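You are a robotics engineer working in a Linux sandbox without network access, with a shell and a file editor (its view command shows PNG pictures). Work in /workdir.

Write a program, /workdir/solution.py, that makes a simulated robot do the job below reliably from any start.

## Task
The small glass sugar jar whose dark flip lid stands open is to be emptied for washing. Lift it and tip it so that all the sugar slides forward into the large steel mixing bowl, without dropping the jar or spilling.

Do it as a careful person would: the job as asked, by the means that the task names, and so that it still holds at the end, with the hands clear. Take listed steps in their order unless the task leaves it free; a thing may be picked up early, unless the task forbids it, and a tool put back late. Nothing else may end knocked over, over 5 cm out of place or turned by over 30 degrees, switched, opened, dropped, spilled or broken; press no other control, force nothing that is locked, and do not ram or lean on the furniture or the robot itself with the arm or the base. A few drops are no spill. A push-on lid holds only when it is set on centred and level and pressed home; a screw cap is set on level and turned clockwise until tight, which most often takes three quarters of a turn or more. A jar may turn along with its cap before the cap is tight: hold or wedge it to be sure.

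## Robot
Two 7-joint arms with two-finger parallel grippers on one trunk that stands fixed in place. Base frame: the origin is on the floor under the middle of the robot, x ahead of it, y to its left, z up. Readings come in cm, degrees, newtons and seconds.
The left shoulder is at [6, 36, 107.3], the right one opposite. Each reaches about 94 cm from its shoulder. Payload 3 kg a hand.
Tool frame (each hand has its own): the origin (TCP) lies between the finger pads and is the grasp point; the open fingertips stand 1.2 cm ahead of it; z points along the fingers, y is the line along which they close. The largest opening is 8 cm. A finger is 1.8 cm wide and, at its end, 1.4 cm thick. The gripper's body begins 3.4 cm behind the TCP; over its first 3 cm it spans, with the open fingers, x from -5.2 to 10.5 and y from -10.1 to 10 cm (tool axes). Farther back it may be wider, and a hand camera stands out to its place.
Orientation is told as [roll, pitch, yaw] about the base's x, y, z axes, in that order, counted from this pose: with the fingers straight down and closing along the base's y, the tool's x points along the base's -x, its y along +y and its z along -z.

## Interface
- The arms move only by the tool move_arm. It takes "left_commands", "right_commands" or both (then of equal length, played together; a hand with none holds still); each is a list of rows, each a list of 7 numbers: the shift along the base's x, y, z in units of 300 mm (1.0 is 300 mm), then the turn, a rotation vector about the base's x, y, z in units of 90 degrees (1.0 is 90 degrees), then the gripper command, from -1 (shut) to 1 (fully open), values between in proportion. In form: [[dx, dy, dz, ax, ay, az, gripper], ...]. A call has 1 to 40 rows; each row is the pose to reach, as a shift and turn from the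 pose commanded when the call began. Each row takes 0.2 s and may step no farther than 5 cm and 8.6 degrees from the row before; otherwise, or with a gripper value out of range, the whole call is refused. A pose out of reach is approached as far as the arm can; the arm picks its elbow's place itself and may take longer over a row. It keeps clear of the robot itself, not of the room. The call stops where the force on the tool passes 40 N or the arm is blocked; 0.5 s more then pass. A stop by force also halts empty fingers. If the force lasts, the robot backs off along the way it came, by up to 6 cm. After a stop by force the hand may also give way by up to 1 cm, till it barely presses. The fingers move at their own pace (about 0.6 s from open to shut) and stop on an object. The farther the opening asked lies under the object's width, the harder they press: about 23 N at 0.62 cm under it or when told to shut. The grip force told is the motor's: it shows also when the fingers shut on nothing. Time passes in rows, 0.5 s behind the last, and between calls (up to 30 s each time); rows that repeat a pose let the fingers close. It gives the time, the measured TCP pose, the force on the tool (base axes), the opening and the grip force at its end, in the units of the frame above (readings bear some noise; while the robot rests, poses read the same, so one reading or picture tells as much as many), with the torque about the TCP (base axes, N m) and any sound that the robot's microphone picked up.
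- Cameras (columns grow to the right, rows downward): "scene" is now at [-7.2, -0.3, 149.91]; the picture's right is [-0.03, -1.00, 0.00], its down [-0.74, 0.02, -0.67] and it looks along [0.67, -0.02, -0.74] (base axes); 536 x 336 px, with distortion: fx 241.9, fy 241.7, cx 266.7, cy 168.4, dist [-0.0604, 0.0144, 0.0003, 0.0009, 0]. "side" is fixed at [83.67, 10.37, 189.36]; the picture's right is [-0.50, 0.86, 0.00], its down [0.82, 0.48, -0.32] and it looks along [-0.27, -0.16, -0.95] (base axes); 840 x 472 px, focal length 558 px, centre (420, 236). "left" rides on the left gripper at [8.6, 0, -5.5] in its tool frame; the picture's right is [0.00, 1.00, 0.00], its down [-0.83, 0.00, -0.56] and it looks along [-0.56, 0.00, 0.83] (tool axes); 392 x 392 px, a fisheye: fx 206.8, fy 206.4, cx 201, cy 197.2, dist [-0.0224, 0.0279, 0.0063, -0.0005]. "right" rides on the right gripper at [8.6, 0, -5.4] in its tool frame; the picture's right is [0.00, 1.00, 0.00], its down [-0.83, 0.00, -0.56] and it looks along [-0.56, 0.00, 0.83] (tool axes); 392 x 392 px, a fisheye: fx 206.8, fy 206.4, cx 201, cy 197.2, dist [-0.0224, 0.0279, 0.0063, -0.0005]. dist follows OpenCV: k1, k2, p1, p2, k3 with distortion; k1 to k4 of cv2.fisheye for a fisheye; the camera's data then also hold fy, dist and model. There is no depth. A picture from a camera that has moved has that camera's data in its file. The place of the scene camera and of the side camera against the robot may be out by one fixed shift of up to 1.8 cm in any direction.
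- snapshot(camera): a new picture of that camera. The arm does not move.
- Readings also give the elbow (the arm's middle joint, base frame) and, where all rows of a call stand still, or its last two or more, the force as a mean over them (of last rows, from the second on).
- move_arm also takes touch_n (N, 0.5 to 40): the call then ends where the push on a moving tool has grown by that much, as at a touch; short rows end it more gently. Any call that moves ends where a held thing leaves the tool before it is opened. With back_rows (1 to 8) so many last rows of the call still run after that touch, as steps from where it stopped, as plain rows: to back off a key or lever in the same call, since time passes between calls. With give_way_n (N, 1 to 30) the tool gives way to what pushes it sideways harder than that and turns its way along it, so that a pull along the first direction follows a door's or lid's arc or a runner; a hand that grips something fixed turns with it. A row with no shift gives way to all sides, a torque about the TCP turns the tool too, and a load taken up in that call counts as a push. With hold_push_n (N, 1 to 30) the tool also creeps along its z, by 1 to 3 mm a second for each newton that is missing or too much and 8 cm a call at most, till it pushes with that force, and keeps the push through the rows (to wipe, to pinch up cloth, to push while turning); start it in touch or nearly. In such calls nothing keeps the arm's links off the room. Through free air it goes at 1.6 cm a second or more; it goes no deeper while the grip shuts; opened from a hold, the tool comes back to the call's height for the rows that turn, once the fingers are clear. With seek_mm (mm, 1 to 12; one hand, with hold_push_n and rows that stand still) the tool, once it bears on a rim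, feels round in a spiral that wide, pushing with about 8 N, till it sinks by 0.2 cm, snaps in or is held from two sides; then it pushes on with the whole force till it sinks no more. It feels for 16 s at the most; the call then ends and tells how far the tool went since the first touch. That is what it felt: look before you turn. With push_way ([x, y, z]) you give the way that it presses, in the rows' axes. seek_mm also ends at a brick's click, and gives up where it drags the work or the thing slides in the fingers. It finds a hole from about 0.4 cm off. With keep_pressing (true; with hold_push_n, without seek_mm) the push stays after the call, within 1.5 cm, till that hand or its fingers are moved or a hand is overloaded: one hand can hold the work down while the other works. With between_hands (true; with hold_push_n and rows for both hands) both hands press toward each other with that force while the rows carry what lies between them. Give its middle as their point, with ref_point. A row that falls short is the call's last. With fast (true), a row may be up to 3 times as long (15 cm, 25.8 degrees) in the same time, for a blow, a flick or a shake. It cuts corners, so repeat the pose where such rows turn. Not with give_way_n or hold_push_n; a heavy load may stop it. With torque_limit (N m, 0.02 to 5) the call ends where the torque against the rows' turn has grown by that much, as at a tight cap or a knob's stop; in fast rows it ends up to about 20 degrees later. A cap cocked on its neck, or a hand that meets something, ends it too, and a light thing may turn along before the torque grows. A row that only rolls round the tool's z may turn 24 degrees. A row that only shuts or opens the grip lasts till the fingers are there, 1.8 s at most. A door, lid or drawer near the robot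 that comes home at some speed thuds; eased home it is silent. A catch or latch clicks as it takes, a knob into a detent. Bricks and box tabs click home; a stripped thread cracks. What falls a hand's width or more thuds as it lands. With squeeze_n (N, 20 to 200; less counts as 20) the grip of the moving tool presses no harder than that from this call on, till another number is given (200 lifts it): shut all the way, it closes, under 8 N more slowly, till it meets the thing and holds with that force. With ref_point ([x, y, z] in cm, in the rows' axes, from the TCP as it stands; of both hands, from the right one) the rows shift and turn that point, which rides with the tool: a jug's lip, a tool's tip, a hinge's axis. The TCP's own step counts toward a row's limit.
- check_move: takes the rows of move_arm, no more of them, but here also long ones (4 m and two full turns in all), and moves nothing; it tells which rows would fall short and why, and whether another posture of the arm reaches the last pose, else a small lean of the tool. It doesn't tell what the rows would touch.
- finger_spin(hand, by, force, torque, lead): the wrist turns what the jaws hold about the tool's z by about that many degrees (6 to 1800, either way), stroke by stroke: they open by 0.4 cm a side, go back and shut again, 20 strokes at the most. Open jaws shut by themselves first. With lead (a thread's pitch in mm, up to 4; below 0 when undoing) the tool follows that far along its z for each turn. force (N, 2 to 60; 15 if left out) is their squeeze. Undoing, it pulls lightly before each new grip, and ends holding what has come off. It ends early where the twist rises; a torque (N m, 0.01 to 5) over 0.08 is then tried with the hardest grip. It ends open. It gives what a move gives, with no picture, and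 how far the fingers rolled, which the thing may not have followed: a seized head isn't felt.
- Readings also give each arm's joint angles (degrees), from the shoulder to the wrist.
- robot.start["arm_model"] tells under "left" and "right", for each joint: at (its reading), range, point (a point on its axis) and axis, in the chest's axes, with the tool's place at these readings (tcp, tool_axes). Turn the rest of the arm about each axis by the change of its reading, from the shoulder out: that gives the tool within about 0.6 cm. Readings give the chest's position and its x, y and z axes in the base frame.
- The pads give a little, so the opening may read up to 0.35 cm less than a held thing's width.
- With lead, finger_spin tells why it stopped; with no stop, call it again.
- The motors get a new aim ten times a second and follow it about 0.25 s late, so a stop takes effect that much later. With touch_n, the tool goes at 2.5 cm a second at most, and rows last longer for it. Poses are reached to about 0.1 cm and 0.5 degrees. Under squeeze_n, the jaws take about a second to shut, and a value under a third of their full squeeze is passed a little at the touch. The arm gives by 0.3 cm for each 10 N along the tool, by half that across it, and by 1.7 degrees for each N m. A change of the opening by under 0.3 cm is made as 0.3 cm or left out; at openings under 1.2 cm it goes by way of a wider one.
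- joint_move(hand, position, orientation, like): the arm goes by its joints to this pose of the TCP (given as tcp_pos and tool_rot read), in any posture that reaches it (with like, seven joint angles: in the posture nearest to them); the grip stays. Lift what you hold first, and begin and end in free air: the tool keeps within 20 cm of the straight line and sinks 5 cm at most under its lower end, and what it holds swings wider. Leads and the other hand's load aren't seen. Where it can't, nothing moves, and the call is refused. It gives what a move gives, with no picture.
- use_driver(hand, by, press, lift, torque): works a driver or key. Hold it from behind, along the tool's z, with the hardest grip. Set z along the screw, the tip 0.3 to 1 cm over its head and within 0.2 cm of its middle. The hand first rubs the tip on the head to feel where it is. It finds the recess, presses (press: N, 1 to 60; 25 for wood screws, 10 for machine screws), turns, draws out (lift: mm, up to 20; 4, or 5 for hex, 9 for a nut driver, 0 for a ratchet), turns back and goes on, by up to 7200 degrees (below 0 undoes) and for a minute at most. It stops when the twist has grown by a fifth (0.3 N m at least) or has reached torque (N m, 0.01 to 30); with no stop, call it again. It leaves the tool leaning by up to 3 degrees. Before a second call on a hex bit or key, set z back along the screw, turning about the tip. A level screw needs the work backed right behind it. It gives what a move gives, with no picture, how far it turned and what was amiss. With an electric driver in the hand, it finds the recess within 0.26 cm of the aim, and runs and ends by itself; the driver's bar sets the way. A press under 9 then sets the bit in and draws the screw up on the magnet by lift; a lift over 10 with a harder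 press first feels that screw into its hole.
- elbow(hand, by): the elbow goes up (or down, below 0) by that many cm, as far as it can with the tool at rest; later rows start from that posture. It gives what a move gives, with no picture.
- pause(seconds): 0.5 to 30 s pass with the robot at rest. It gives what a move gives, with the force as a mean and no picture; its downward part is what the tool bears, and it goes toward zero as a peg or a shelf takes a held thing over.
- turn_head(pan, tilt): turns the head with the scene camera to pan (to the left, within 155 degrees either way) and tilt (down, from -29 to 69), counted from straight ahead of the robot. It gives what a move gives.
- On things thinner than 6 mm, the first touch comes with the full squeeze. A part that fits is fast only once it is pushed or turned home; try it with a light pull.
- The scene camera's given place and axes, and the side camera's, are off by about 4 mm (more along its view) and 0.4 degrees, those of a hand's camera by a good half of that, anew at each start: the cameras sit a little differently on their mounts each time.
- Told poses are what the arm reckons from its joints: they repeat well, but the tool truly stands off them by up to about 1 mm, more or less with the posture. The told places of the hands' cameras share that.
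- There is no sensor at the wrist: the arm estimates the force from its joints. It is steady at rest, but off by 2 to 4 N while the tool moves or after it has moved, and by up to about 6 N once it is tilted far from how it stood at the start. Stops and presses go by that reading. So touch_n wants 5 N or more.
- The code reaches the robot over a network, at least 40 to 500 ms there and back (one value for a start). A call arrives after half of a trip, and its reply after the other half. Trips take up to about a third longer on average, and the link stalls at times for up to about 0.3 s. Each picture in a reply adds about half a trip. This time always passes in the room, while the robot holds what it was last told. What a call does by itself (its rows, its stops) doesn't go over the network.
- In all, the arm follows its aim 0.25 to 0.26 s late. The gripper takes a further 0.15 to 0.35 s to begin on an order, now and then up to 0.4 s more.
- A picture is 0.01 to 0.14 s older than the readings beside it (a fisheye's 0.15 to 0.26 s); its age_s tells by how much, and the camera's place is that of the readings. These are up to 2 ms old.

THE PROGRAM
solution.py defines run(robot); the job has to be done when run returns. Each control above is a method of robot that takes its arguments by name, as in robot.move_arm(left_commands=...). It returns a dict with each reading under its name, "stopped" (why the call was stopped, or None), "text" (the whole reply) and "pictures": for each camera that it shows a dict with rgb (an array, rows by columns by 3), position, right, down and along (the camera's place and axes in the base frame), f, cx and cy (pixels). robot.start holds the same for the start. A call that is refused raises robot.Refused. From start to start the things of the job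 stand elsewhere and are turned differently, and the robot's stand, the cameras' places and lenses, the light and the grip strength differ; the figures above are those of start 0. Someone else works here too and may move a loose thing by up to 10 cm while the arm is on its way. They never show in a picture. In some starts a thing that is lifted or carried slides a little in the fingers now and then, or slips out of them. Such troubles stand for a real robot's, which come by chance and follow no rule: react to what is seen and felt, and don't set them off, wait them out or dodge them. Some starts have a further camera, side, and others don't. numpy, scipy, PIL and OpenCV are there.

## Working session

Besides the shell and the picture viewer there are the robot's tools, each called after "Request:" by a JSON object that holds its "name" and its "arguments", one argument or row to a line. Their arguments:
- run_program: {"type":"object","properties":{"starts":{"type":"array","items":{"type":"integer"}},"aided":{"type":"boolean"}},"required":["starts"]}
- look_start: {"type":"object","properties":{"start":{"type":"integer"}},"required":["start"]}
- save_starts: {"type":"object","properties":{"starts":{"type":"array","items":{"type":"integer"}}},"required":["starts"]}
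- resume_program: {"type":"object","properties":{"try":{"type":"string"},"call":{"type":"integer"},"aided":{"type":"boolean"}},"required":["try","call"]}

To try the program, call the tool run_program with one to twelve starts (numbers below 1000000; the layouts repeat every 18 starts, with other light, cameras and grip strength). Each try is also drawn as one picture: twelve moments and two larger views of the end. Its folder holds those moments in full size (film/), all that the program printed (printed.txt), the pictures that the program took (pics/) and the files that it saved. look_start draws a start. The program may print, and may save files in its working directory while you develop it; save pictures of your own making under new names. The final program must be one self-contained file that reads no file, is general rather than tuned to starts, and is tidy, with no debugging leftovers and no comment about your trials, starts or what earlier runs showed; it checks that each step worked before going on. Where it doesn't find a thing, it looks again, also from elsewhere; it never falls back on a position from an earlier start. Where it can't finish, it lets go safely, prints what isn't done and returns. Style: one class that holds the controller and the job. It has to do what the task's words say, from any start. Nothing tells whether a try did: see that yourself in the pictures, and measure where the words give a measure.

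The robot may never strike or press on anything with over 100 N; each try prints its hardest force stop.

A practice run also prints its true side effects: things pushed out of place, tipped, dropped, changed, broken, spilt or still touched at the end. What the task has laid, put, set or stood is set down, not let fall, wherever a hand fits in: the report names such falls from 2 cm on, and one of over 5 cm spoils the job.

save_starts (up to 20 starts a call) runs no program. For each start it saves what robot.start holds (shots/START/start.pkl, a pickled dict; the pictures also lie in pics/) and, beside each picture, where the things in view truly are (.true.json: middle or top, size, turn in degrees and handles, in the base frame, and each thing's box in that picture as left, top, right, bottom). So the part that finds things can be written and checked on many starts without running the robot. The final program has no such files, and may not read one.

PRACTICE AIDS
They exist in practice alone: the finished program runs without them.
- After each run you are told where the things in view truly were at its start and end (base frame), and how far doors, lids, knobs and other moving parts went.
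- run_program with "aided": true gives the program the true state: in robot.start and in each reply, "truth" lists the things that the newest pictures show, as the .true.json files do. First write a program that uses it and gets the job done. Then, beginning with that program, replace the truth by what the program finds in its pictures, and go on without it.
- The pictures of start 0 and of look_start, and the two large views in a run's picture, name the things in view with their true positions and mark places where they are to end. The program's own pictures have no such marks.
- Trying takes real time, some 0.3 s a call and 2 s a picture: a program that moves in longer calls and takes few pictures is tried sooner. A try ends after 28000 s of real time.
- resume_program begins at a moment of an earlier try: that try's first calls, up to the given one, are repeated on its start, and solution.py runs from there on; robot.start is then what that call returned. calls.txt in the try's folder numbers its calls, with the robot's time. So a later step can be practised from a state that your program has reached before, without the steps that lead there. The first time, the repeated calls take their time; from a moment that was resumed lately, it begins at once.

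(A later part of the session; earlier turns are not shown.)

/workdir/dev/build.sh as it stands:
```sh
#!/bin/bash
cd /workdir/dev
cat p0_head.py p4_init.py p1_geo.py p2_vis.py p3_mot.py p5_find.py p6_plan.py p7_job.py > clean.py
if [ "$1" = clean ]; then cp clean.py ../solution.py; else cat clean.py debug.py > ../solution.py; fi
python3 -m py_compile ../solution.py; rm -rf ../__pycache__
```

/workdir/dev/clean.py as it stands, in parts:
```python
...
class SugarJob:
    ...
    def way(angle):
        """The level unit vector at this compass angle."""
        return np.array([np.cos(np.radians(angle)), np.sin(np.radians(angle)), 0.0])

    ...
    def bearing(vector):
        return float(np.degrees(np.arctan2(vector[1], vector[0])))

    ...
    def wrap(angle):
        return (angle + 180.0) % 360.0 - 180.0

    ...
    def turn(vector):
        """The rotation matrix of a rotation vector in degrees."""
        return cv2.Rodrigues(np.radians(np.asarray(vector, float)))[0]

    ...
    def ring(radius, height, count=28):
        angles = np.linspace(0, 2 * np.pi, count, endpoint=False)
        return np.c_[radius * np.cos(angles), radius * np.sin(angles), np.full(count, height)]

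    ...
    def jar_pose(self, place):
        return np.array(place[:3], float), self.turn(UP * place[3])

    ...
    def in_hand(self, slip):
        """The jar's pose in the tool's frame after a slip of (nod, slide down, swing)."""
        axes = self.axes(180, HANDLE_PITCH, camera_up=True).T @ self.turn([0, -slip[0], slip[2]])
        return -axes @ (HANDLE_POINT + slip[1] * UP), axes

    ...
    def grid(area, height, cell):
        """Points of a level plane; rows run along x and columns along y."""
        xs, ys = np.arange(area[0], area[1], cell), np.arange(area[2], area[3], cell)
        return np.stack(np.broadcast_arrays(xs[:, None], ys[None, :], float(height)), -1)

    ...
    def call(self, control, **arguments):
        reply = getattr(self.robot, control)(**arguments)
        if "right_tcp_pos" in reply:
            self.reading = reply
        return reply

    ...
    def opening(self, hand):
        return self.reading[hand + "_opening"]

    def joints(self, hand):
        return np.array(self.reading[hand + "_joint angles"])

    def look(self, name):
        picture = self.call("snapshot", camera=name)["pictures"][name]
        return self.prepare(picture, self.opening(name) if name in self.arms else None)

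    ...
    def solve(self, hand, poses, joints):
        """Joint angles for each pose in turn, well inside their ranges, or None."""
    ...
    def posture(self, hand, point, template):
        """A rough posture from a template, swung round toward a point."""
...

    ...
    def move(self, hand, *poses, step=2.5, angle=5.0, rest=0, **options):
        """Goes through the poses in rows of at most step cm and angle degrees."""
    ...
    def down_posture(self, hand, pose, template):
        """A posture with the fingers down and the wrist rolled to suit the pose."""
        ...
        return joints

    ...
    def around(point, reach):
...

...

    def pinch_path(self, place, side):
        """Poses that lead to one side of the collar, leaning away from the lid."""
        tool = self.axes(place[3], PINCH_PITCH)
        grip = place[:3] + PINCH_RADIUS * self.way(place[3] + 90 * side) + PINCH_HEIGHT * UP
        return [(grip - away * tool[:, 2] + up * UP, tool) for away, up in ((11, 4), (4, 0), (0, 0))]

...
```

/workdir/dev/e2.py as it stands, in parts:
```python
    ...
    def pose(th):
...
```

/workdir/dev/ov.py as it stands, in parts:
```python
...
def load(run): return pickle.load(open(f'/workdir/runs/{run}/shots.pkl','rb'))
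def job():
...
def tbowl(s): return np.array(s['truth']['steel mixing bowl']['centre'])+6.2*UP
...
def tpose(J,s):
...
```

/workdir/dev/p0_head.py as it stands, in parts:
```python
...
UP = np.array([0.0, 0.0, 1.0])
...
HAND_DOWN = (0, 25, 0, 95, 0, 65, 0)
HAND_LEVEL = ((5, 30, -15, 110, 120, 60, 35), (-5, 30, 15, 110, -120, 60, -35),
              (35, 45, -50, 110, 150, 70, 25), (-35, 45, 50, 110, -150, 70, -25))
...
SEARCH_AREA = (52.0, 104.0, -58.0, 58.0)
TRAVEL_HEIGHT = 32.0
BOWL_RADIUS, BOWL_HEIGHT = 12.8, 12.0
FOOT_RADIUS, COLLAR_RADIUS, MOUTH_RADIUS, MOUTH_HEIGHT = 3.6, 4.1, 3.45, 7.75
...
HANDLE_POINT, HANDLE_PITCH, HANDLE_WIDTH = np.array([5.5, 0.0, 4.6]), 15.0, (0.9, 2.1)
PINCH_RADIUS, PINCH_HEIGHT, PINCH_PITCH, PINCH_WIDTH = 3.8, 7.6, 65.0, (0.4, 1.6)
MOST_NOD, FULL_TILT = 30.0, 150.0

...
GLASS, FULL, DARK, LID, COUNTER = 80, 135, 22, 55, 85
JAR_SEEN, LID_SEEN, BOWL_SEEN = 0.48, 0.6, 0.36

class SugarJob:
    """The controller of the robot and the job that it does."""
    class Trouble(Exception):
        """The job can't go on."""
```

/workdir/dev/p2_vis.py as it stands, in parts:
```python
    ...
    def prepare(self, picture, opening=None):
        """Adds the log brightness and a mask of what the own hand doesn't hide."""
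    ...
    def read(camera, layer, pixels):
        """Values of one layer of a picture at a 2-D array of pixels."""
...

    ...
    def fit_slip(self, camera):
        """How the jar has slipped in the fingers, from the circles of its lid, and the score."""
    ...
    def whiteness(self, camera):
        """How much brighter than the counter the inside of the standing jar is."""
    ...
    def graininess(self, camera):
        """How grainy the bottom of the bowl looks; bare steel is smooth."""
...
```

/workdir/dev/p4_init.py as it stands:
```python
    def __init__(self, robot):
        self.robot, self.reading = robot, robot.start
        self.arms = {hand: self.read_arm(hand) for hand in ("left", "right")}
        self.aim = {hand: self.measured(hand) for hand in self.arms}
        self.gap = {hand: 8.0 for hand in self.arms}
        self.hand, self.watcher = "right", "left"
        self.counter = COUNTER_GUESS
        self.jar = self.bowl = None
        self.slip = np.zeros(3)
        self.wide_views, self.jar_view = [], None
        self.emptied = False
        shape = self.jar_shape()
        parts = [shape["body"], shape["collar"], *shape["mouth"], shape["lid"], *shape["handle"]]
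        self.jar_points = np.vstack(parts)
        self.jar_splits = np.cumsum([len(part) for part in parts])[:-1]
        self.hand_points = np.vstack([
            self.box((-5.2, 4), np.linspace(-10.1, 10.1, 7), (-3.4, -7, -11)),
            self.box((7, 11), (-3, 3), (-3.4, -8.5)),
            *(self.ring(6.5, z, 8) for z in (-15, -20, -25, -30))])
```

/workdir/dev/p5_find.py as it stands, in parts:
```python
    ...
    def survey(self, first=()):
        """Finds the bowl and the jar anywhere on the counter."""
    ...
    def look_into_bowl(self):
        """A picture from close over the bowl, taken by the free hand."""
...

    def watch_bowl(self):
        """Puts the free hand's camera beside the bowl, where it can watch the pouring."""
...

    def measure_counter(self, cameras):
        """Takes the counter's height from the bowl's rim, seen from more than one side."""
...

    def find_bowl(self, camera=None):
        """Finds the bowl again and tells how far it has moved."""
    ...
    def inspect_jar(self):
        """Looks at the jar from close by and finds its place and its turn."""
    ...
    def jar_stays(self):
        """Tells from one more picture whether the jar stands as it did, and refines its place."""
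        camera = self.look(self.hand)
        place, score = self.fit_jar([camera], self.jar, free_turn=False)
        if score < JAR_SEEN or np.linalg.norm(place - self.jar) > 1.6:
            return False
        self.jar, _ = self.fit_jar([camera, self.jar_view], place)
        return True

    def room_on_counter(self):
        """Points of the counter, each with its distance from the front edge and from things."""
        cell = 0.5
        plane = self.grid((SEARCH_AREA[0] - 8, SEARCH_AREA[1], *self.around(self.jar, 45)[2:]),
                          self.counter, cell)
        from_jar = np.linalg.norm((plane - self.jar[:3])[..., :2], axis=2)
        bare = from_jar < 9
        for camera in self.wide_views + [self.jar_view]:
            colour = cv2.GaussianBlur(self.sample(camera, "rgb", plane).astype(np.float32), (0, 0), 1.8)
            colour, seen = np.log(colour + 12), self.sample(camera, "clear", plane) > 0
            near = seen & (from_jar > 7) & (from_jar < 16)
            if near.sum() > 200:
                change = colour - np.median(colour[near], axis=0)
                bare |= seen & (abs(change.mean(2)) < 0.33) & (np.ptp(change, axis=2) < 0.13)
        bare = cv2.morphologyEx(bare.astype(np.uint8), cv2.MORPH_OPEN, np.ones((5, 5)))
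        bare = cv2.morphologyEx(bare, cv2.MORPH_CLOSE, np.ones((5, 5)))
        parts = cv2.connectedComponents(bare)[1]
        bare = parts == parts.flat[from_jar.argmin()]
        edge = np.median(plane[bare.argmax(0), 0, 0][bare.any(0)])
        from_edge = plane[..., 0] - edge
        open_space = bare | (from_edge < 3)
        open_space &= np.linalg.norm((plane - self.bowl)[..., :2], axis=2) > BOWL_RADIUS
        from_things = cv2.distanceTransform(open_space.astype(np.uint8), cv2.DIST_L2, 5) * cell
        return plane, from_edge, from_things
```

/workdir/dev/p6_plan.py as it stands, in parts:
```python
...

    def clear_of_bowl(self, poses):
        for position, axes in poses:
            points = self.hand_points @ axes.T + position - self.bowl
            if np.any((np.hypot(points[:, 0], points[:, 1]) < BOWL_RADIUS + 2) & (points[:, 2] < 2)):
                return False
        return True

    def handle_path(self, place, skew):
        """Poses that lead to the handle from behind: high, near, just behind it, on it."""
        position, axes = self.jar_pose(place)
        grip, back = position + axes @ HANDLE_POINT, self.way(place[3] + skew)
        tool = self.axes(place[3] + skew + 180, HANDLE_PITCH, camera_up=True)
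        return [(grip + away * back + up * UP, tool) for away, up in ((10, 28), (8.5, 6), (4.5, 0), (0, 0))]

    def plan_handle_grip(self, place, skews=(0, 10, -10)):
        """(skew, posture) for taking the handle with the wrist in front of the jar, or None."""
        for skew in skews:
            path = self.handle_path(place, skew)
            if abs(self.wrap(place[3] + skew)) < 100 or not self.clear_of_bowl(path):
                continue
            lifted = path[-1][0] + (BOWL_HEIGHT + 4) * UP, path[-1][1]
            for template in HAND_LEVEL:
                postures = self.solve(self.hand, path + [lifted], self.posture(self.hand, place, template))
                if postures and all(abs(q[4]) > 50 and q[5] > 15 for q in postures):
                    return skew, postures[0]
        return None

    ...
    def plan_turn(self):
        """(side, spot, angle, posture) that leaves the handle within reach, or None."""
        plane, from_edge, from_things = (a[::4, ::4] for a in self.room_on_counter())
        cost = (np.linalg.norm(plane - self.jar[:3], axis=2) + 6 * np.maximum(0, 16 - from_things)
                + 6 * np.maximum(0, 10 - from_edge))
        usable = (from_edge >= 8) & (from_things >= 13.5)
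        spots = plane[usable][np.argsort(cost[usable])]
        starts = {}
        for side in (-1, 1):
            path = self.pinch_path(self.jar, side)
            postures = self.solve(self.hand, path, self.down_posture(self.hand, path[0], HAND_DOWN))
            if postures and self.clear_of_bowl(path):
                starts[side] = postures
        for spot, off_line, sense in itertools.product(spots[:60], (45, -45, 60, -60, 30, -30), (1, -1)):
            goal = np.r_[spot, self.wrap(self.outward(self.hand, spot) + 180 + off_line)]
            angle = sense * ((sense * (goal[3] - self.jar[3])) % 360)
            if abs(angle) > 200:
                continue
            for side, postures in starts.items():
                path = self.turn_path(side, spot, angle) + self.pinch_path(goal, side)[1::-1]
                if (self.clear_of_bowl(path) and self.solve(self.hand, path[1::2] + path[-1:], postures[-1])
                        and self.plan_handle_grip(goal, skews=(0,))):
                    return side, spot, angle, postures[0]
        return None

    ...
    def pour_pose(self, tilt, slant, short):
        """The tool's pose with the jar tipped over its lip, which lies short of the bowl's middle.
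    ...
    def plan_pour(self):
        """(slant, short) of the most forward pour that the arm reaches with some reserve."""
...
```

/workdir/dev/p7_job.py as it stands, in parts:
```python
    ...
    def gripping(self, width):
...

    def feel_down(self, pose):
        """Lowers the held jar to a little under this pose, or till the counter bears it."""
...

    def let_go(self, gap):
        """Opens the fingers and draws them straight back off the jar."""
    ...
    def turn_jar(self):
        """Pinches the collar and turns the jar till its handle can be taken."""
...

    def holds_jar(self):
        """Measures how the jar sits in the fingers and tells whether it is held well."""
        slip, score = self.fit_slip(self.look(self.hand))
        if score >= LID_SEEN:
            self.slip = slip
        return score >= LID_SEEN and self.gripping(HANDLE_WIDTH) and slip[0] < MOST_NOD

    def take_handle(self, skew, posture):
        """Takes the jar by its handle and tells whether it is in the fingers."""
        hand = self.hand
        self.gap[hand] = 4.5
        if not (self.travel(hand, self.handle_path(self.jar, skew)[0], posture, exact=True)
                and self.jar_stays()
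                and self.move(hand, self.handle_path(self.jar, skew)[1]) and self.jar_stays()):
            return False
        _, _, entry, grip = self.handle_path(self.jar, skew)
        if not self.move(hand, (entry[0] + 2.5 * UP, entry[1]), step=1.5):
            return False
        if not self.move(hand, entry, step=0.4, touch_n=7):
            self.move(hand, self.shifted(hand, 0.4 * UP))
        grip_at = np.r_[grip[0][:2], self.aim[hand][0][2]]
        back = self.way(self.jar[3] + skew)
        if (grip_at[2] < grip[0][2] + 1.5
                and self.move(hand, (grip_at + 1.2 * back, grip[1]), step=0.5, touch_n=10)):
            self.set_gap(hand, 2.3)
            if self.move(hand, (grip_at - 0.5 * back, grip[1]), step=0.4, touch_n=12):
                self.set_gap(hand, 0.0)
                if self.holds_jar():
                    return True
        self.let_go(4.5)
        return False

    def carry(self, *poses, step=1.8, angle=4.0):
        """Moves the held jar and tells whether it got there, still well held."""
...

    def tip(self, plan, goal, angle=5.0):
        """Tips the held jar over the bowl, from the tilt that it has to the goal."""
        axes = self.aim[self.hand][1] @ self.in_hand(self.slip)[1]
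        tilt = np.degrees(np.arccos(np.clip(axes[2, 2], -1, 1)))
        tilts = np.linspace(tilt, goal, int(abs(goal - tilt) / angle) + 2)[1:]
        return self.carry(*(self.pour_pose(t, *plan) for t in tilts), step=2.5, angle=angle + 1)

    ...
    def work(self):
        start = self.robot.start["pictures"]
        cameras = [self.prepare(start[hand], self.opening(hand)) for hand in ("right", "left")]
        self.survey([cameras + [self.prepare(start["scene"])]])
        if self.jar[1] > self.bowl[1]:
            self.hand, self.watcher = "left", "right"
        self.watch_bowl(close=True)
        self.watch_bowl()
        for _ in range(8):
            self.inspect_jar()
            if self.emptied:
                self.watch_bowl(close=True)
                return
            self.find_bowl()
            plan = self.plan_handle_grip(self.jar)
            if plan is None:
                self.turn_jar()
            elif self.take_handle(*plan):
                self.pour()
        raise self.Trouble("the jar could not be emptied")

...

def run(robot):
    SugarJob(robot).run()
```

View /tmp/m.png

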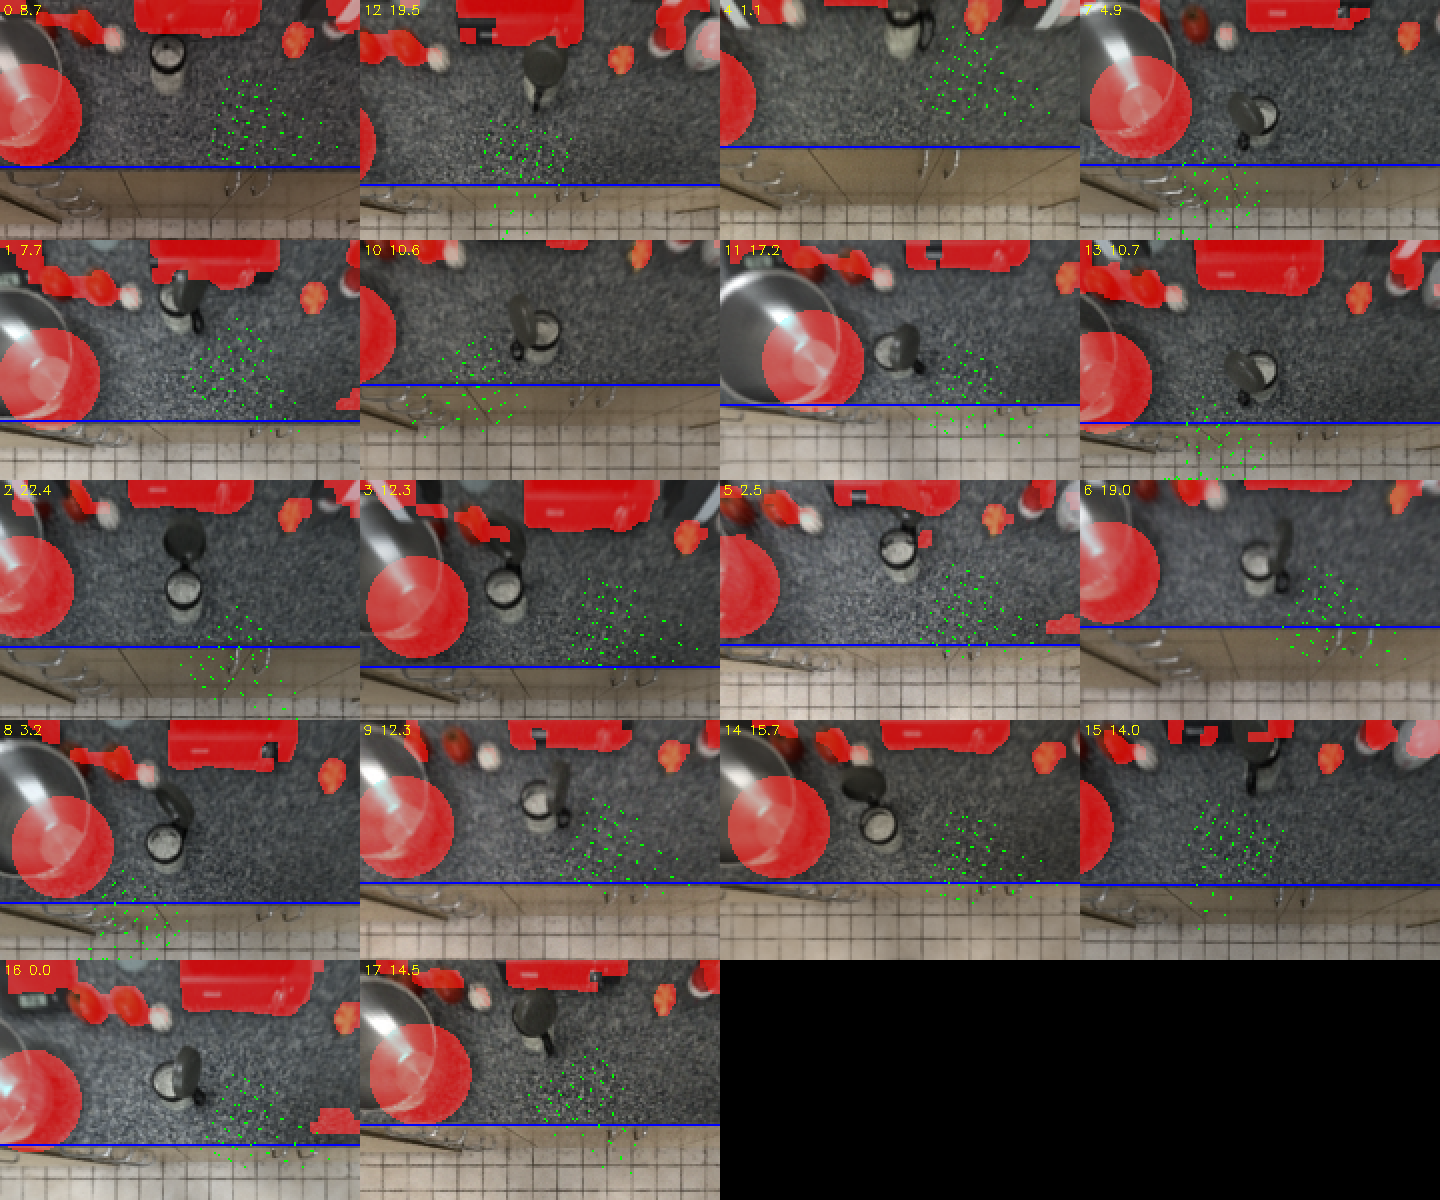

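```bash
cd /workdir/dev; cat > ed.py <<'E'
def sub(f,a,b,n=1):
    s=open(f).read(); assert s.count(a)>=1,(f,a); open(f,'w').write(s.replace(a,b) if n==0 else s.replace(a,b,n))
def between(f,a,b,new):
    s=open(f).read(); i=s.index(a); j=s.index(b,i) if b else len(s); open(f,'w').write(s[:i]+new+s[j:])
E
python3 - <<'E'
from ed import *
sub('p0_head.py','JAR_SEEN, LID_SEEN, BOWL_SEEN = 0.48, 0.6, 0.36','''JAR_SEEN, JAR_STAYS, LID_SEEN, BOWL_SEEN = 0.48, 0.4, 0.6, 0.36
SUGAR_WHITENESS, SUGAR_GRAIN = 0.25, 1.3''')
sub('p4_init.py','        self.wide_views, self.jar_view = [], None\n','        self.wide_views, self.jar_view, self.room = [], None, None\n')
sub('p4_init.py','        self.emptied = False\n','        self.lid_seen = self.emptied = False\n')
sub('p5_find.py','if score < JAR_SEEN or np.linalg.norm(place - self.jar) > 1.6','if score < JAR_STAYS or np.linalg.norm(place - self.jar) > 1.6')
between('p6_plan.py','    def clear_of_bowl(','    def handle_path(','''    def is_clear(self, poses):
        """Tells whether the hand keeps off the bowl and off the low things on the counter."""
        plane, _, from_things = self.room
        points = np.vstack([self.hand_points @ axes.T + position for position, axes in poses])
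        by_bowl = points[points[:, 2] < self.bowl[2] + 2] - self.bowl
        low = points[points[:, 2] < self.counter + 4] - plane[0, 0]
        cells = np.clip((low[:, :2] / ROOM_CELL).astype(int), 0, np.array(from_things.shape) - 1)
        return bool(np.all(np.hypot(by_bowl[:, 0], by_bowl[:, 1]) > BOWL_RADIUS + 2)
                    and np.all(from_things[cells[:, 0], cells[:, 1]] >= 1))

    def off_bowl(self, pose):
        """The pose of the hand with the upright jar, shifted off a bowl that stands too near."""
        jar = pose[0] + pose[1] @ self.in_hand(np.zeros(3))[0]
        points = np.vstack([self.hand_points @ pose[1].T + pose[0], jar + self.ring(5, 0)])
        points = points[points[:, 2] < self.bowl[2] + 2, :2] - self.bowl[:2]
        away = self.way(self.bearing(jar - self.bowl))
        for shift in range(15):
            if np.linalg.norm(points + shift * away[:2], axis=1).min() > BOWL_RADIUS + 1:
                break
        return pose[0] + shift * away, pose[1]

''')
sub('p6_plan.py','self.clear_of_bowl(','self.is_clear(',0)
sub('p6_plan.py','for a in self.room_on_counter())','for a in self.room)')
sub('p0_head.py','TRAVEL_HEIGHT = 32.0','TRAVEL_HEIGHT, ROOM_CELL = 32.0, 0.5')
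sub('p5_find.py','        cell = 0.5\n','')
sub('p5_find.py','self.counter, cell)\n        from_jar','self.counter, ROOM_CELL)\n        from_jar')
sub('p5_find.py','cv2.DIST_L2, 5) * cell','cv2.DIST_L2, 5) * ROOM_CELL')

between('p7_job.py','    def holds_jar(','    def take_handle(','''    def holds_jar(self):
        """Measures how the jar sits in the fingers and tells whether it is held well."""
        slip, score = self.fit_slip(self.look(self.hand))
        self.lid_seen = score >= LID_SEEN
        if self.lid_seen:
            self.slip = slip
        return self.lid_seen and self.gripping(HANDLE_WIDTH) and slip[0] < MOST_NOD

''')
between('p7_job.py','    def tip(','def run(robot)','''    def tilt(self):
        """How far the held jar is tipped."""
        axes = self.aim[self.hand][1] @ self.in_hand(self.slip)[1]
        return np.degrees(np.arccos(np.clip(axes[2, 2], -1, 1)))

    def tip(self, plan, goal, angle=5.0):
        """Tips the held jar over the bowl, from the tilt that it has to the goal."""
        tilts = np.linspace(self.tilt(), goal, int(abs(goal - self.tilt()) / angle) + 2)[1:]
        return self.carry(*(self.pour_pose(tilt, *plan) for tilt in tilts), step=2.5, angle=angle + 1)

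    def tip_out(self, plan):
        """Tips the jar on slowly and waits till the sugar has run out."""
        held = self.tip(plan, 80, angle=3.0) and self.tip(plan, FULL_TILT, angle=2.5)
        if held and self.tilt() < FULL_TILT - 4:
            self.tip(plan, FULL_TILT, angle=2.5)
        self.call("pause", seconds=2.0)
        self.emptied = self.tilt() > FULL_TILT - 20

    def empty_over_bowl(self):
        """Brings the held jar over the bowl, wherever that stands, empties it and rights it."""
        for _ in range(4):
            self.find_bowl()
            plan = self.plan_pour()
            if plan is None:
                raise self.Trouble("the bowl is out of reach")
            if not self.carry(self.pour_pose(0, *plan)):
                return
            if self.find_bowl() > 1.5:
                continue
            try:
                if not self.tip(plan, 40):
                    return
                if self.find_bowl() < 2:
                    self.tip_out(plan)
                    return
            finally:
                self.tip(plan, 0)

    def put_back(self, home, first_slip):
        """Stands the jar where it was taken from, toe first if it nods, and lets go of it."""
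        hand = self.hand
        position, axes = self.off_bowl(home)
        if self.aim[hand][0][2] > position[2] + 6 and (self.lid_seen or self.gripping(HANDLE_WIDTH)):
            self.carry((position + LIFT_HEIGHT * UP, axes))
        if self.lid_seen or self.gripping(HANDLE_WIDTH):
            nod, sag = np.maximum(self.slip - first_slip, 0)[:2]
            jar_axes = self.turn(UP * self.bearing(-axes[:, 2]))
            toe = np.array([-FOOT_RADIUS, 0, 0]) - HANDLE_POINT
            arc = [(position + jar_axes @ (toe - self.turn([0, -part, 0]) @ (toe - sag * UP)), axes)
                   for part in np.linspace(nod, 0, 5)]
            if self.aim[hand][0][2] > arc[0][0][2] + 1.5:
                self.move(hand, (arc[0][0] + 1.5 * UP, axes), step=1.5, angle=4.0)
            self.move(hand, *arc, step=0.4, touch_n=12)
            if self.gripping(HANDLE_WIDTH):
                self.feel_down(arc[-1])
        self.let_go(4.5)

    def pour(self):
        """Lifts the held jar, empties it into the bowl and puts it back."""
        home, first_slip = self.aim[self.hand], self.slip
        try:
            if self.carry((home[0] + 2 * UP, home[1]), step=0.5):
                self.find_bowl()
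                if self.carry((self.off_bowl(home)[0] + LIFT_HEIGHT * UP, home[1]), step=1.5):
                    self.empty_over_bowl()
        finally:
            self.put_back(home, first_slip)

    def empty_jar(self):
        """Takes the jar and pours it out, and starts again from a fresh look after any hitch."""
        skews = [0, 10, -10]
        for _ in range(10):
            self.find_bowl()
            self.room = self.room_on_counter()
            plan = self.plan_handle_grip(self.jar, skews)
            if plan is None:
                self.turn_jar()
            elif self.take_handle(*plan):
                self.pour()
            self.inspect_jar()
            if self.emptied:
                return
        raise self.Trouble("the jar could not be taken and emptied")

    def work(self):
        start = self.robot.start["pictures"]
        cameras = [self.prepare(start[hand], self.opening(hand)) for hand in ("right", "left")]
        self.survey([cameras + [self.prepare(start["scene"])]])
        if self.jar[1] > self.bowl[1]:
            self.hand, self.watcher = "left", "right"
        bare_bowl = self.look_into_bowl()
        bare_grain = self.graininess(bare_bowl)
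        self.measure_counter([self.watch_bowl(), bare_bowl])
        self.inspect_jar()
        self.empty_jar()
        if self.whiteness(self.jar_view) > SUGAR_WHITENESS:
            self.emptied = False
            self.empty_jar()
        if self.whiteness(self.jar_view) > SUGAR_WHITENESS:
            raise self.Trouble("some sugar is still to be seen in the jar")
        if self.graininess(self.look_into_bowl()) < SUGAR_GRAIN * bare_grain:
            raise self.Trouble("the jar is empty, but no sugar is to be seen in the bowl")

    def run(self):
        try:
            self.work()
            print("Done: the sugar is in the bowl and the empty jar stands on the counter.")
        except (self.Trouble, self.robot.Refused) as reason:
            print("Not done:", reason)


''')
sub('p7_job.py','        skews = [0, 10, -10]\n','')
sub('p7_job.py','self.plan_handle_grip(self.jar, skews)','self.plan_handle_grip(self.jar)')
sub('p0_head.py','MOST_NOD, FULL_TILT = 30.0, 150.0','LIFT_HEIGHT, MOST_NOD, FULL_TILT = BOWL_HEIGHT + 4, 30.0, 150.0')
sub('p6_plan.py','(BOWL_HEIGHT + 4) * UP','LIFT_HEIGHT * UP')
E
./build.sh
cat > t_plan.py <<'E'
from ov import *
import types,sys,time
cv2.setNumThreads(1)
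np.set_printoptions(precision=1,suppress=True,linewidth=200)
rng=np.random.default_rng(int(sys.argv[1])); stats={}
import glob
for d in sorted(sum((glob.glob('../runs/'+a) for a in('009*','010*','011*')),[]))[int(sys.argv[1])%2::2]:
    run=d.split('/')[-1]; k=int(run.split('start')[1])
    if k>17: continue
    st=pickle.load(open(f'/workdir/shots/{k}/start.pkl','rb')); J=SugarJob(types.SimpleNamespace(start=st)); S=load(run)
    J.wide_views=[J.prepare(st['pictures'][h],8.0) for h in('right','left')]
    s=[s for s in S if s['who'].startswith('view_from<inspect_jar')][0]
    P,A=tpose(J,s); T=np.r_[P,s['truth']['glass sugar jar']['yaw']]; B=tbowl(s); J.jar_view=J.prepare(s['cam'],s['opening'])
    J.jar,J.bowl=T,B; J.room=room=J.room_on_counter(); p=J.plan_handle_grip(T); line='%d as is: %s |'%(k,'turn' if p is None else p[0])
    for n in range(30):
        J.bowl=B; J.jar=T+np.r_[rng.uniform(0,10)*J.way(rng.uniform(0,360)),rng.uniform(-180,180)]; J.jar[3]=J.wrap(J.jar[3])
        i,j=np.clip(((J.jar[:2]-room[0][0,0,:2])/.5).astype(int),0,119)
        if room[1][i,j]<5 or room[2][i,j]<5.5: continue
        t=time.time(); r='h' if J.plan_handle_grip(J.jar) else 't' if J.plan_turn() else 'X'
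        stats[r]=stats.get(r,0)+1; line+=r
        if r=='X': line+=str(J.jar[[0,1,3]])
    print(line,'bowl',B[:2],flush=True)
print(stats)
E
(timeout 550 python3 t_plan.py 0 >/tmp/a.txt 2>&1 & timeout 550 python3 t_plan.py 1 > /tmp/b.txt 2>&1; wait); cat /tmp/a.txt /tmp/b.txt
```

```text
0 as is: turn |hhtX[  88.  -25. -173.]tX[  81.6  -15.1 -163.8]thththtttX[ 84.7 -17.2 109.4]hthhtththttt bowl [75.  17.2]
4 as is: -10 |thhtX[ 92.1 -34.7 -72.8]ttX[ 92.5 -34.8  90. ]thX[ 93.5 -25.5 110.8]X[ 89.7 -35.8 -94.5]hX[ 93.9 -38.  -68.5]hhX[ 95.6 -36.5  81.5]tX[ 92.1 -34.2  94.3]thX[ 97.  -35.  -14.8]thhX[ 95.5 -42.4 -53.6]X[100.7 -38.6 -24.6] bowl [78.9 14.2]
1 as is: 0 |thhhX[ 82.9 -22.1 117.2]ttttttX[ 81.  -14.3 -57.1]tX[ 83.  -20.8 118. ]ttX[ 85.7 -24.8 -96. ]X[ 77.7 -14.7 164.2]httX[ 84.8 -23.5 128.1]ht bowl [68.9 12. ]
11 as is: 0 |ttX[  77.7   -3.8 -155.1]htttX[  74.6   -3.9 -155. ]X[ 72.7  -8.3 164.8]htX[73.  -6.8 22. ]X[ 78.5  -6.6 -39.3]tX[ 72.9  -6.3 -89.2]X[76.9 -7.2 36.5]X[ 71.6  -7.8 -45.4]X[ 72.4  -5.8 -38.3] bowl [73.4 14.4]
2 as is: turn |hhttthttththtthtttthttth bowl [77. 13.]
5 as is: turn |tthhthhhthttththX[  84.2  -29.1 -175.7]X[  90.   -28.6 -110.7]hhthtttthhtt bowl [77. 18.]
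8 as is: turn |X[ 64.9 -10.4 -34.1]htthX[  72.7  -10.5 -163.1]thhhtttthtthX[ 66.8 -17.4 -80.8]thttX[ 72.2 -11.9  31.1]t bowl [72.  8.]
14 as is: turn |X[  76.6  -10.2 -158.9]tX[ 69.   -8.  -87.9]X[ 79.7  -4.1 -79. ]hthhtX[ 82.8  -4.9 113.3]X[ 77.3  -5.7 -36.2]X[ 74.2  -5.3 -62. ]thX[ 73.9  -9.4 -88.7]ttttttX[  76.3  -12.8 -162.8]thhthh bowl [77. 18.]
16 as is: 0 |hthhthhhthtttththtttthhhthttX[  76.9   -3.9 -156.4]t bowl [68.4 29.7]
{'h': 76, 't': 115, 'X': 43}
12 as is: 0 |thX[  74.2  -28.8 -175.1]X[  81.2  -33.5 -179.3]thhthththtthhtthtthhttt bowl [67.8 20.3]
7 as is: 0 |tttththhthhtthththtt bowl [77.  8.]
10 as is: 0 |thhthhhhthhttttX[  78.7  -38.1 -179.2]ttthtthtt bowl [80.2 19.4]
13 as is: 0 |ttttttthhttththhhhhtt bowl [68.2 16. ]
3 as is: turn |ttX[ 70.   -4.4 -42.8]X[66.8 -0.7 42.2]tX[ 74.5  -2.  146.7]thX[ 69.5  -4.7 -62.1]thhX[ 74.2  -5.9 145.2]tX[ 69.1  -1.8 149.7]hX[ 71.7  -4.1 156. ]hX[ 65.1  -2.5 -51.1]tX[ 71.2  -3.5 -49.7]thX[  70.6   -4.4 -151.6]X[  66.5   -7.5 -153.6]th bowl [72. 18.]
6 as is: 0 |hhthhtttththttX[ 84.2 -25.6 111.8]hthtthhthhhhtt bowl [80.7 18.7]
9 as is: 0 |tththhtthhhhthttththtX[ 80.2 -11.6 125.6]ttttthX[ 82.9 -14.6 138.8]t bowl [77. 13.]
15 as is: 0 |htttX[  88.2  -26.7 -173.4]httttX[  90.2  -32.7 -102.7]thX[ 88.2 -31.1 106.9]hX[ 92.8 -34.  -81.2]hhX[ 92.7 -40.1  80.7]hX[ 94.8 -24.3 -71.8]X[ 88.9 -26.9 101.6]ttX[ 88.1 -28.2 -96.4]X[ 89.3 -34.4 111. ]tt bowl [77. 18.]
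17 as is: 0 |ttttX[ 80.3 -15.2 156.5]thtttX[ 89.2 -27.3 131.8]tX[ 84.9 -14.  -37.6]httX[ 85.7 -22.4 129.6]ttthhttttttt bowl [75.2  7.5]
{'t': 126, 'h': 80, 'X': 30}
```

```bash
cd /workdir/dev; python3 - <<'E'
from ed import *
sub('p0_head.py','PINCH_RADIUS, PINCH_HEIGHT,','LOOP_POINT = np.array([7.4, 0.0, 4.6])\nPINCH_RADIUS, PINCH_HEIGHT,')
between('p6_plan.py','    def handle_path(','    def pinch_path(','''    def handle_path(self, place, skew, point=HANDLE_POINT):
        """Poses that lead to a point of the handle from behind: high, near, just behind it, on it."""
        position, axes = self.jar_pose(place)
        grip, back = position + axes @ point, self.way(place[3] + skew)
        tool = self.axes(place[3] + skew + 180, HANDLE_PITCH, camera_up=True)
        return [(grip + away * back + up * UP, tool) for away, up in ((10, 28), (8.5, 6), (4.5, 0), (0, 0))]

    def level_postures(self, path):
        """Each set of postures in which the level hand can follow the path."""
        if self.bearing(path[0][1][:, 2]) ** 2 > MOST_SIDEWAYS ** 2 or not self.is_clear(path):
            return
        for template in HAND_LEVEL:
            postures = self.solve(self.hand, path, self.posture(self.hand, path[-1][0], template))
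            if postures:
                yield postures

    def plan_handle_grip(self, place, skews=(0, 10, -10)):
        """(skew, posture) for taking the handle, with the wrist free to pour, or None."""
        for skew in skews:
            path = self.handle_path(place, skew)
            for postures in self.level_postures(path + [(path[-1][0] + LIFT_HEIGHT * UP, path[-1][1])]):
                if all(abs(joints[4]) > 50 and joints[5] > 15 for joints in postures):
                    return skew, postures[0]
        return None

    def drawn_to(self, angle, length):
        """The jar's place once it has trailed behind its handle, drawn that far at this angle."""
        loop = self.jar[:3] + LOOP_POINT[0] * self.way(self.jar[3])
        return np.r_[loop + (length - LOOP_POINT[0]) * self.way(angle), self.wrap(angle)]

    def plan_draw(self):
        """(skew, angle, length, posture) of a pull that leaves the handle within reach, or None."""
        for skew, swerve, length in itertools.product((20, -20, 35, -35, 0), (0, 25, -25, 50, -50), (4, 7, 10)):
            angle = self.jar[3] + skew + swerve
            goal = self.drawn_to(angle, length)
            if min(self.room_at(goal[None])) < 7:
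                continue
            path = (self.handle_path(self.jar, skew, LOOP_POINT)
                    + self.handle_path(goal, 0, LOOP_POINT)[:0:-1])
            postures = next(self.level_postures(path), None)
            if postures and self.plan_handle_grip(goal, skews=(0,)):
                return skew, angle, length, postures[0]
        return None

''')
sub('p6_plan.py','self.bearing(path[0][1][:, 2]) ** 2 > MOST_SIDEWAYS ** 2','abs(self.bearing(path[0][1][:, 2])) > MOST_SIDEWAYS')
between('p6_plan.py','    def is_clear(','    def off_bowl(','''    def room_at(self, points):
        """The distances of points from the counter's front edge and from the things on it."""
        plane, from_edge, from_things = self.room
        cells = ((points[:, :2] - plane[0, 0, :2]) / ROOM_CELL).astype(int)
        rows, columns = np.clip(cells, 0, np.array(from_edge.shape) - 1).T
        return from_edge[rows, columns], from_things[rows, columns]

    def is_clear(self, poses):
        """Tells whether the hand keeps off the bowl and off the low things on the counter."""
        points = np.vstack([self.hand_points @ axes.T + position for position, axes in poses])
        by_bowl = points[points[:, 2] < self.bowl[2] + 2] - self.bowl
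        return bool(np.all(np.hypot(by_bowl[:, 0], by_bowl[:, 1]) > BOWL_RADIUS + 2)
                    and np.all(self.room_at(points[points[:, 2] < self.counter + 4])[1] >= 1))

''')
sub('p0_head.py','LIFT_HEIGHT, MOST_NOD, FULL_TILT = BOWL_HEIGHT + 4, 30.0, 150.0','LIFT_HEIGHT, MOST_SIDEWAYS, MOST_NOD, FULL_TILT = BOWL_HEIGHT + 4, 80.0, 30.0, 150.0')
E
./build.sh
cat > t_plan.py <<'E'
from ov import *
import clean,types,sys,time,glob
cv2.setNumThreads(1)
np.set_printoptions(precision=0,suppress=True,linewidth=200)
seed=int(sys.argv[1]); rng=np.random.default_rng(seed); stats={}; tm=0
for a in sys.argv[2:]: exec('clean.'+a)
def synth(J,dx,dy):
    """room map from the known things of the kitchen"""
    plane=J.grid((44,104,*J.around(J.jar,45)[2:]),80,.5); x,y=plane[...,0]-dx,plane[...,1]-dy
    occ=(x>91.5)&(abs(y+23)<15)
    for cx,cy,r in((88.5,-3.5,2.6),(90.2,3.8,3.2),(90.6,13.7,3.2),(88.5,-48,3),(90,-56,3.5),(89.5,-67,5),(100,-60,3),(100,26,9),(105,5,6)): occ|=np.hypot(x-cx,y-cy)<r
    occ|=np.linalg.norm((plane-J.bowl)[...,:2],axis=2)<12.8
    return plane,x-57.5,cv2.distanceTransform((~occ).astype(np.uint8),cv2.DIST_L2,5)*.5
J=job(); out=[]
for n in range(260):
    dx,dy=rng.choice([0,5,10]),rng.choice([0,-5,-10])
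    J.bowl=np.array([rng.uniform(67,73)+dx,rng.uniform(14,30)+dy,92]); J.jar=np.array([rng.uniform(64,86)+dx,rng.uniform(-34,-2)+dy,80,rng.uniform(-180,180)])
    if J.jar[0]>94 or np.linalg.norm((J.jar-np.r_[J.bowl,0])[:2])<20.5: continue
    J.room=synth(J,dx,dy)
    if min(J.room_at(np.array([J.jar[:3],J.jar[:3]+5*J.way(J.jar[3])]))[1]-[2.5,0])<3: continue
    t=time.time(); r='h' if J.plan_handle_grip(J.jar) else 't' if J.plan_turn() else 'd' if J.plan_draw() else 'X'; tm=max(tm,time.time()-t)
    stats[r]=stats.get(r,0)+1
    if r=='X':
        why=[]
        for side in(-1,1):
            p=J.pinch_path(J.jar,side); why.append(('c' if not J.is_clear(p) else '')+('k' if not J.solve('right',p,J.down_posture('right',p[0],HAND_DOWN)) else ''))
        print(J.jar[[0,1,3]],'bowl at',(J.bowl-J.jar[:3])[:2],'room',np.ravel(J.room_at(J.jar[None])),why,flush=True)
print(stats,'max time %.1f'%tm)
E
sed -i 's/if min(self.room_at(goal\[None\])) < 7/if np.min(self.room_at(goal[None])) < 7/' p6_plan.py; ./build.sh
(timeout 550 python3 t_plan.py 0 >/tmp/a.txt 2>&1 & timeout 550 python3 t_plan.py 1 > /tmp/b.txt 2>&1; wait); cat /tmp/a.txt /tmp/b.txt
```

```text
[ 74. -13. 149.] bowl at [ 4. 23.] room [ 6. 11.] ['ck', 'k']
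[ 92. -26. 119.] bowl at [-10.  35.] room [24. 10.] ['k', 'k']
[ 90. -17. 117.] bowl at [-14.  28.] room [27.  7.] ['k', 'k']
[ 85. -26. 117.] bowl at [-9. 30.] room [22. 12.] ['k', 'k']
[ 94. -24. -52.] bowl at [-12.  40.] room [26.  8.] ['k', 'k']
[ 78.  -8. -15.] bowl at [-5. 22.] room [16. 10.] ['c', 'c']
[ 93. -13. -81.] bowl at [-14.  34.] room [25.  9.] ['k', 'k']
[ 93. -30.  89.] bowl at [-11.  56.] room [25. 10.] ['k', 'k']
[ 71. -13. -49.] bowl at [-1. 24.] room [13. 11.] ['c', 'c']
[ 90. -12.  96.] bowl at [-11.  37.] room [22. 10.] ['k', 'k']
[ 93. -30. -84.] bowl at [-13.  48.] room [25. 10.] ['k', 'k']
[ 85. -33. 117.] bowl at [-14.  40.] room [28.  7.] ['k', 'k']
[ 91. -22. 118.] bowl at [-13.  34.] room [24.  8.] ['k', 'k']
[ 93. -15. -55.] bowl at [-11.  37.] room [25.  6.] ['k', 'k']
[ 94. -29. -73.] bowl at [-11.  46.] room [26.  8.] ['k', 'k']
{'X': 15, 't': 123, 'h': 85, 'd': 7} max time 8.0
[ 92. -14. 150.] bowl at [-11.  23.] room [24.  6.] ['k', 'k']
[90. -3. 95.] bowl at [-7. 21.] room [22.  6.] ['k', 'k']
[ 90. -23. -70.] bowl at [-13.  43.] room [27.  8.] ['k', 'k']
[ 91. -13. -76.] bowl at [-11.  34.] room [24.  6.] ['k', 'k']
[ 74.  -7. 146.] bowl at [ 4. 21.] room [12.  8.] ['ck', 'ck']
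[ 85. -22. 114.] bowl at [-8. 35.] room [22.  9.] ['k', 'k']
[  76.  -22. -170.] bowl at [ 5. 45.] room [ 8. 24.] ['k', 'k']
[ 83. -14. 123.] bowl at [-7. 25.] room [20.  8.] ['k', 'k']
{'t': 115, 'h': 92, 'd': 14, 'X': 8} max time 8.7
```

```bash
cd /workdir/dev; cat > t_map.py <<'E'
from ov import *
import sys
cv2.setNumThreads(1); np.set_printoptions(precision=0,suppress=True,linewidth=200)
J=job(); J.is_clear=lambda p:True; rng=np.random.default_rng(0)
print(J.arms['right']['range'].T)
yaws=list(range(100,261,10)); print('        ',' '.join('%d'%(abs(J.wrap(y))//10%10) for y in yaws))
for y in map(int,sys.argv[1:]):
  for x in (70,78,85,92):
    line=''
    for yaw in yaws:
        p=np.array([x,y,80,J.wrap(yaw)]); path=J.handle_path(p,0)
        if J.plan_handle_grip(p,(0,)): c='H'
        elif next(J.level_postures(path),None): c='l'
        elif next(J.level_postures(path[1:]),None): c='n'
        else:
            c='.'; lo,hi=J.arms['right']['range'].T
            for _ in range(12):
                q=J.posture('right',p,[rng.uniform(-60,60),rng.uniform(10,80),rng.uniform(-90,90),rng.uniform(50,130),rng.uniform(-160,160),rng.uniform(0,90),rng.uniform(-100,100)])
                r=J.solve('right',path[-1:],q)
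                if r: c='r'; ex=r[0]; break
        line+=c+' '
    print('%3d %4d'%(x,y),line,ex if 'r' in line else '')
E
(python3 t_map.py -36 -26 > /tmp/a.txt & python3 t_map.py -16 -6 >/tmp/b.txt; wait); cat /tmp/a.txt; tail -n 8 /tmp/b.txt
```

```text
[[-164.  -99. -164.    6. -164.  -33. -209.]
 [ 164.   99.  164.  174.  164.  179.  119.]]
         0 1 2 3 4 5 6 7 8 7 6 5 4 3 2 1 0
 70  -36 r H H H H H H . . . H H H H H H H  [ -28.   84.   72.   96. -132.  133.  -45.]
 78  -36 r H H H H H H . . . H H H H H H H  [ 41.  65. -32.  74. -46.  73. -53.]
 85  -36 r H H H H H H . . . H H H H H H r  [-34.  88.  48.  36.  24.  80.  70.]
 92  -36 . . H H H H H r . r H H H H H . .  [-25.  58.  30.  81. 157.  25.  -8.]
 70  -26 r H H H H H H H . . . H H H H H H  [ 73.  80. -61.  85.  -7.  69. -66.]
 78  -26 r H H H H H H H . . H H H H H H H  [ 16.  74.  26.  52. -91. 106. -51.]
 85  -26 . r H H H H H H . . H H H H H H H  [ 22.  79.   8.  40. -82.  90. -60.]
 92  -26 . . . H H H H H . . H H H H H . .  
 70  -16 r H H H H H H H H . . H H H H H H  [   7.   92.   74.   60. -134.  135.  -50.]
 78  -16 . r H H H H H H H . . H H H H H H  [ 52.  79. -36.  50. -35.  83. -62.]
 85  -16 . . r H H H H H H . . H H H H H H  [ 50.  91. -57.  39. -17.  72. -73.]
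 92  -16 . . . . H H H H H . . H H H H H .  
 70   -6 . r H H H H H H H H . . H H H H H  [ 50.  77.  -9.  43. -55. 101. -55.]
 78   -6 . . . H H H H H H H . . H H H H H  
 85   -6 . . . . H H H H H H . . H H H H H  
 92   -6 . . . . . H H H H r . H H H H r .  [-9. 91. 54. 37. 29. 45. 75.]
```

```bash
cd /workdir/dev; python3 - <<'E'
from ed import *
sub('p6_plan.py','> BOWL_RADIUS + 2)\n                    and','> BOWL_RADIUS + 1.3)\n                    and')
sub('p6_plan.py','points[points[:, 2] < self.bowl[2] + 2] - self.bowl','points[points[:, 2] < self.bowl[2] + 1.3] - self.bowl')
sub('p6_plan.py','''        for skew, swerve, length in itertools.product((20, -20, 35, -35, 0), (0, 25, -25, 50, -50), (4, 7, 10)):
            angle = self.jar[3] + skew + swerve
            goal = self.drawn_to(angle, length)
            if np.min(self.room_at(goal[None])) < 7:
                continue
            path = (self.handle_path(self.jar, skew, LOOP_POINT)
                    + self.handle_path(goal, 0, LOOP_POINT)[:0:-1])
            postures = next(self.level_postures(path), None)
            if postures and self.plan_handle_grip(goal, skews=(0,)):
                return skew, angle, length, postures[0]
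        return None
''','''        for skew in (20, -20, 35, -35, 0, 48, -48):
            path = self.handle_path(self.jar, skew, LOOP_POINT)
            for postures in itertools.islice(self.level_postures(path), 1):
                for swerve, length in itertools.product((0, 20, -20, 40, -40, 60, -60), (4, 7, 10, 14)):
                    goal = self.drawn_to(self.jar[3] + skew + swerve, length)
                    pull = self.handle_path(goal, 0, LOOP_POINT)[:0:-1]
                    if (np.min(self.room_at(goal[None])) >= 7 and self.is_clear(pull)
                            and self.solve(self.hand, pull, postures[-1])
                            and self.plan_handle_grip(goal, skews=(0,))):
                        return skew, goal, postures[0]
        return None
''')
sub('p6_plan.py','(skew, angle, length, posture) of a pull','(skew, goal, posture) of a pull')
E
./build.sh; sed -i "s/else 'd' if J.plan_draw() else 'X'/else (lambda p:'d%d'%abs(p[0]) if p else 'X')(J.plan_draw())/" t_plan.py
(timeout 550 python3 t_plan.py 0 >/tmp/a.txt 2>&1 & timeout 550 python3 t_plan.py 1 > /tmp/b.txt 2>&1; wait); cat /tmp/a.txt /tmp/b.txt
```

```text
[ 74. -13. 149.] bowl at [ 4. 23.] room [ 6. 11.] ['ck', 'k']
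[ 90. -17. 117.] bowl at [-14.  28.] room [27.  7.] ['k', 'k']
[ 85. -26. 117.] bowl at [-9. 30.] room [22. 12.] ['k', 'k']
[ 94. -24. -52.] bowl at [-12.  40.] room [26.  8.] ['k', 'k']
[ 90. -12.  96.] bowl at [-11.  37.] room [22. 10.] ['k', 'k']
[ 91. -22. 118.] bowl at [-13.  34.] room [24.  8.] ['k', 'k']
[ 93. -15. -55.] bowl at [-11.  37.] room [25.  6.] ['k', 'k']
[ 94. -29. -73.] bowl at [-11.  46.] room [26.  8.] ['k', 'k']
{'X': 8, 't': 125, 'h': 86, 'd48': 4, 'd35': 6, 'd20': 1} max time 6.7
[ 92. -14. 150.] bowl at [-11.  23.] room [24.  6.] ['k', 'k']
[90. -3. 95.] bowl at [-7. 21.] room [22.  6.] ['k', 'k']
[ 90. -23. -70.] bowl at [-13.  43.] room [27.  8.] ['k', 'k']
[ 74.  -7. 146.] bowl at [ 4. 21.] room [12.  8.] ['ck', 'ck']
[  76.  -22. -170.] bowl at [ 5. 45.] room [ 8. 24.] ['k', 'k']
[ 83. -14. 123.] bowl at [-7. 25.] room [20.  8.] ['k', 'k']
{'t': 115, 'h': 94, 'd35': 4, 'd20': 8, 'X': 6, 'd48': 2} max time 7.9
```

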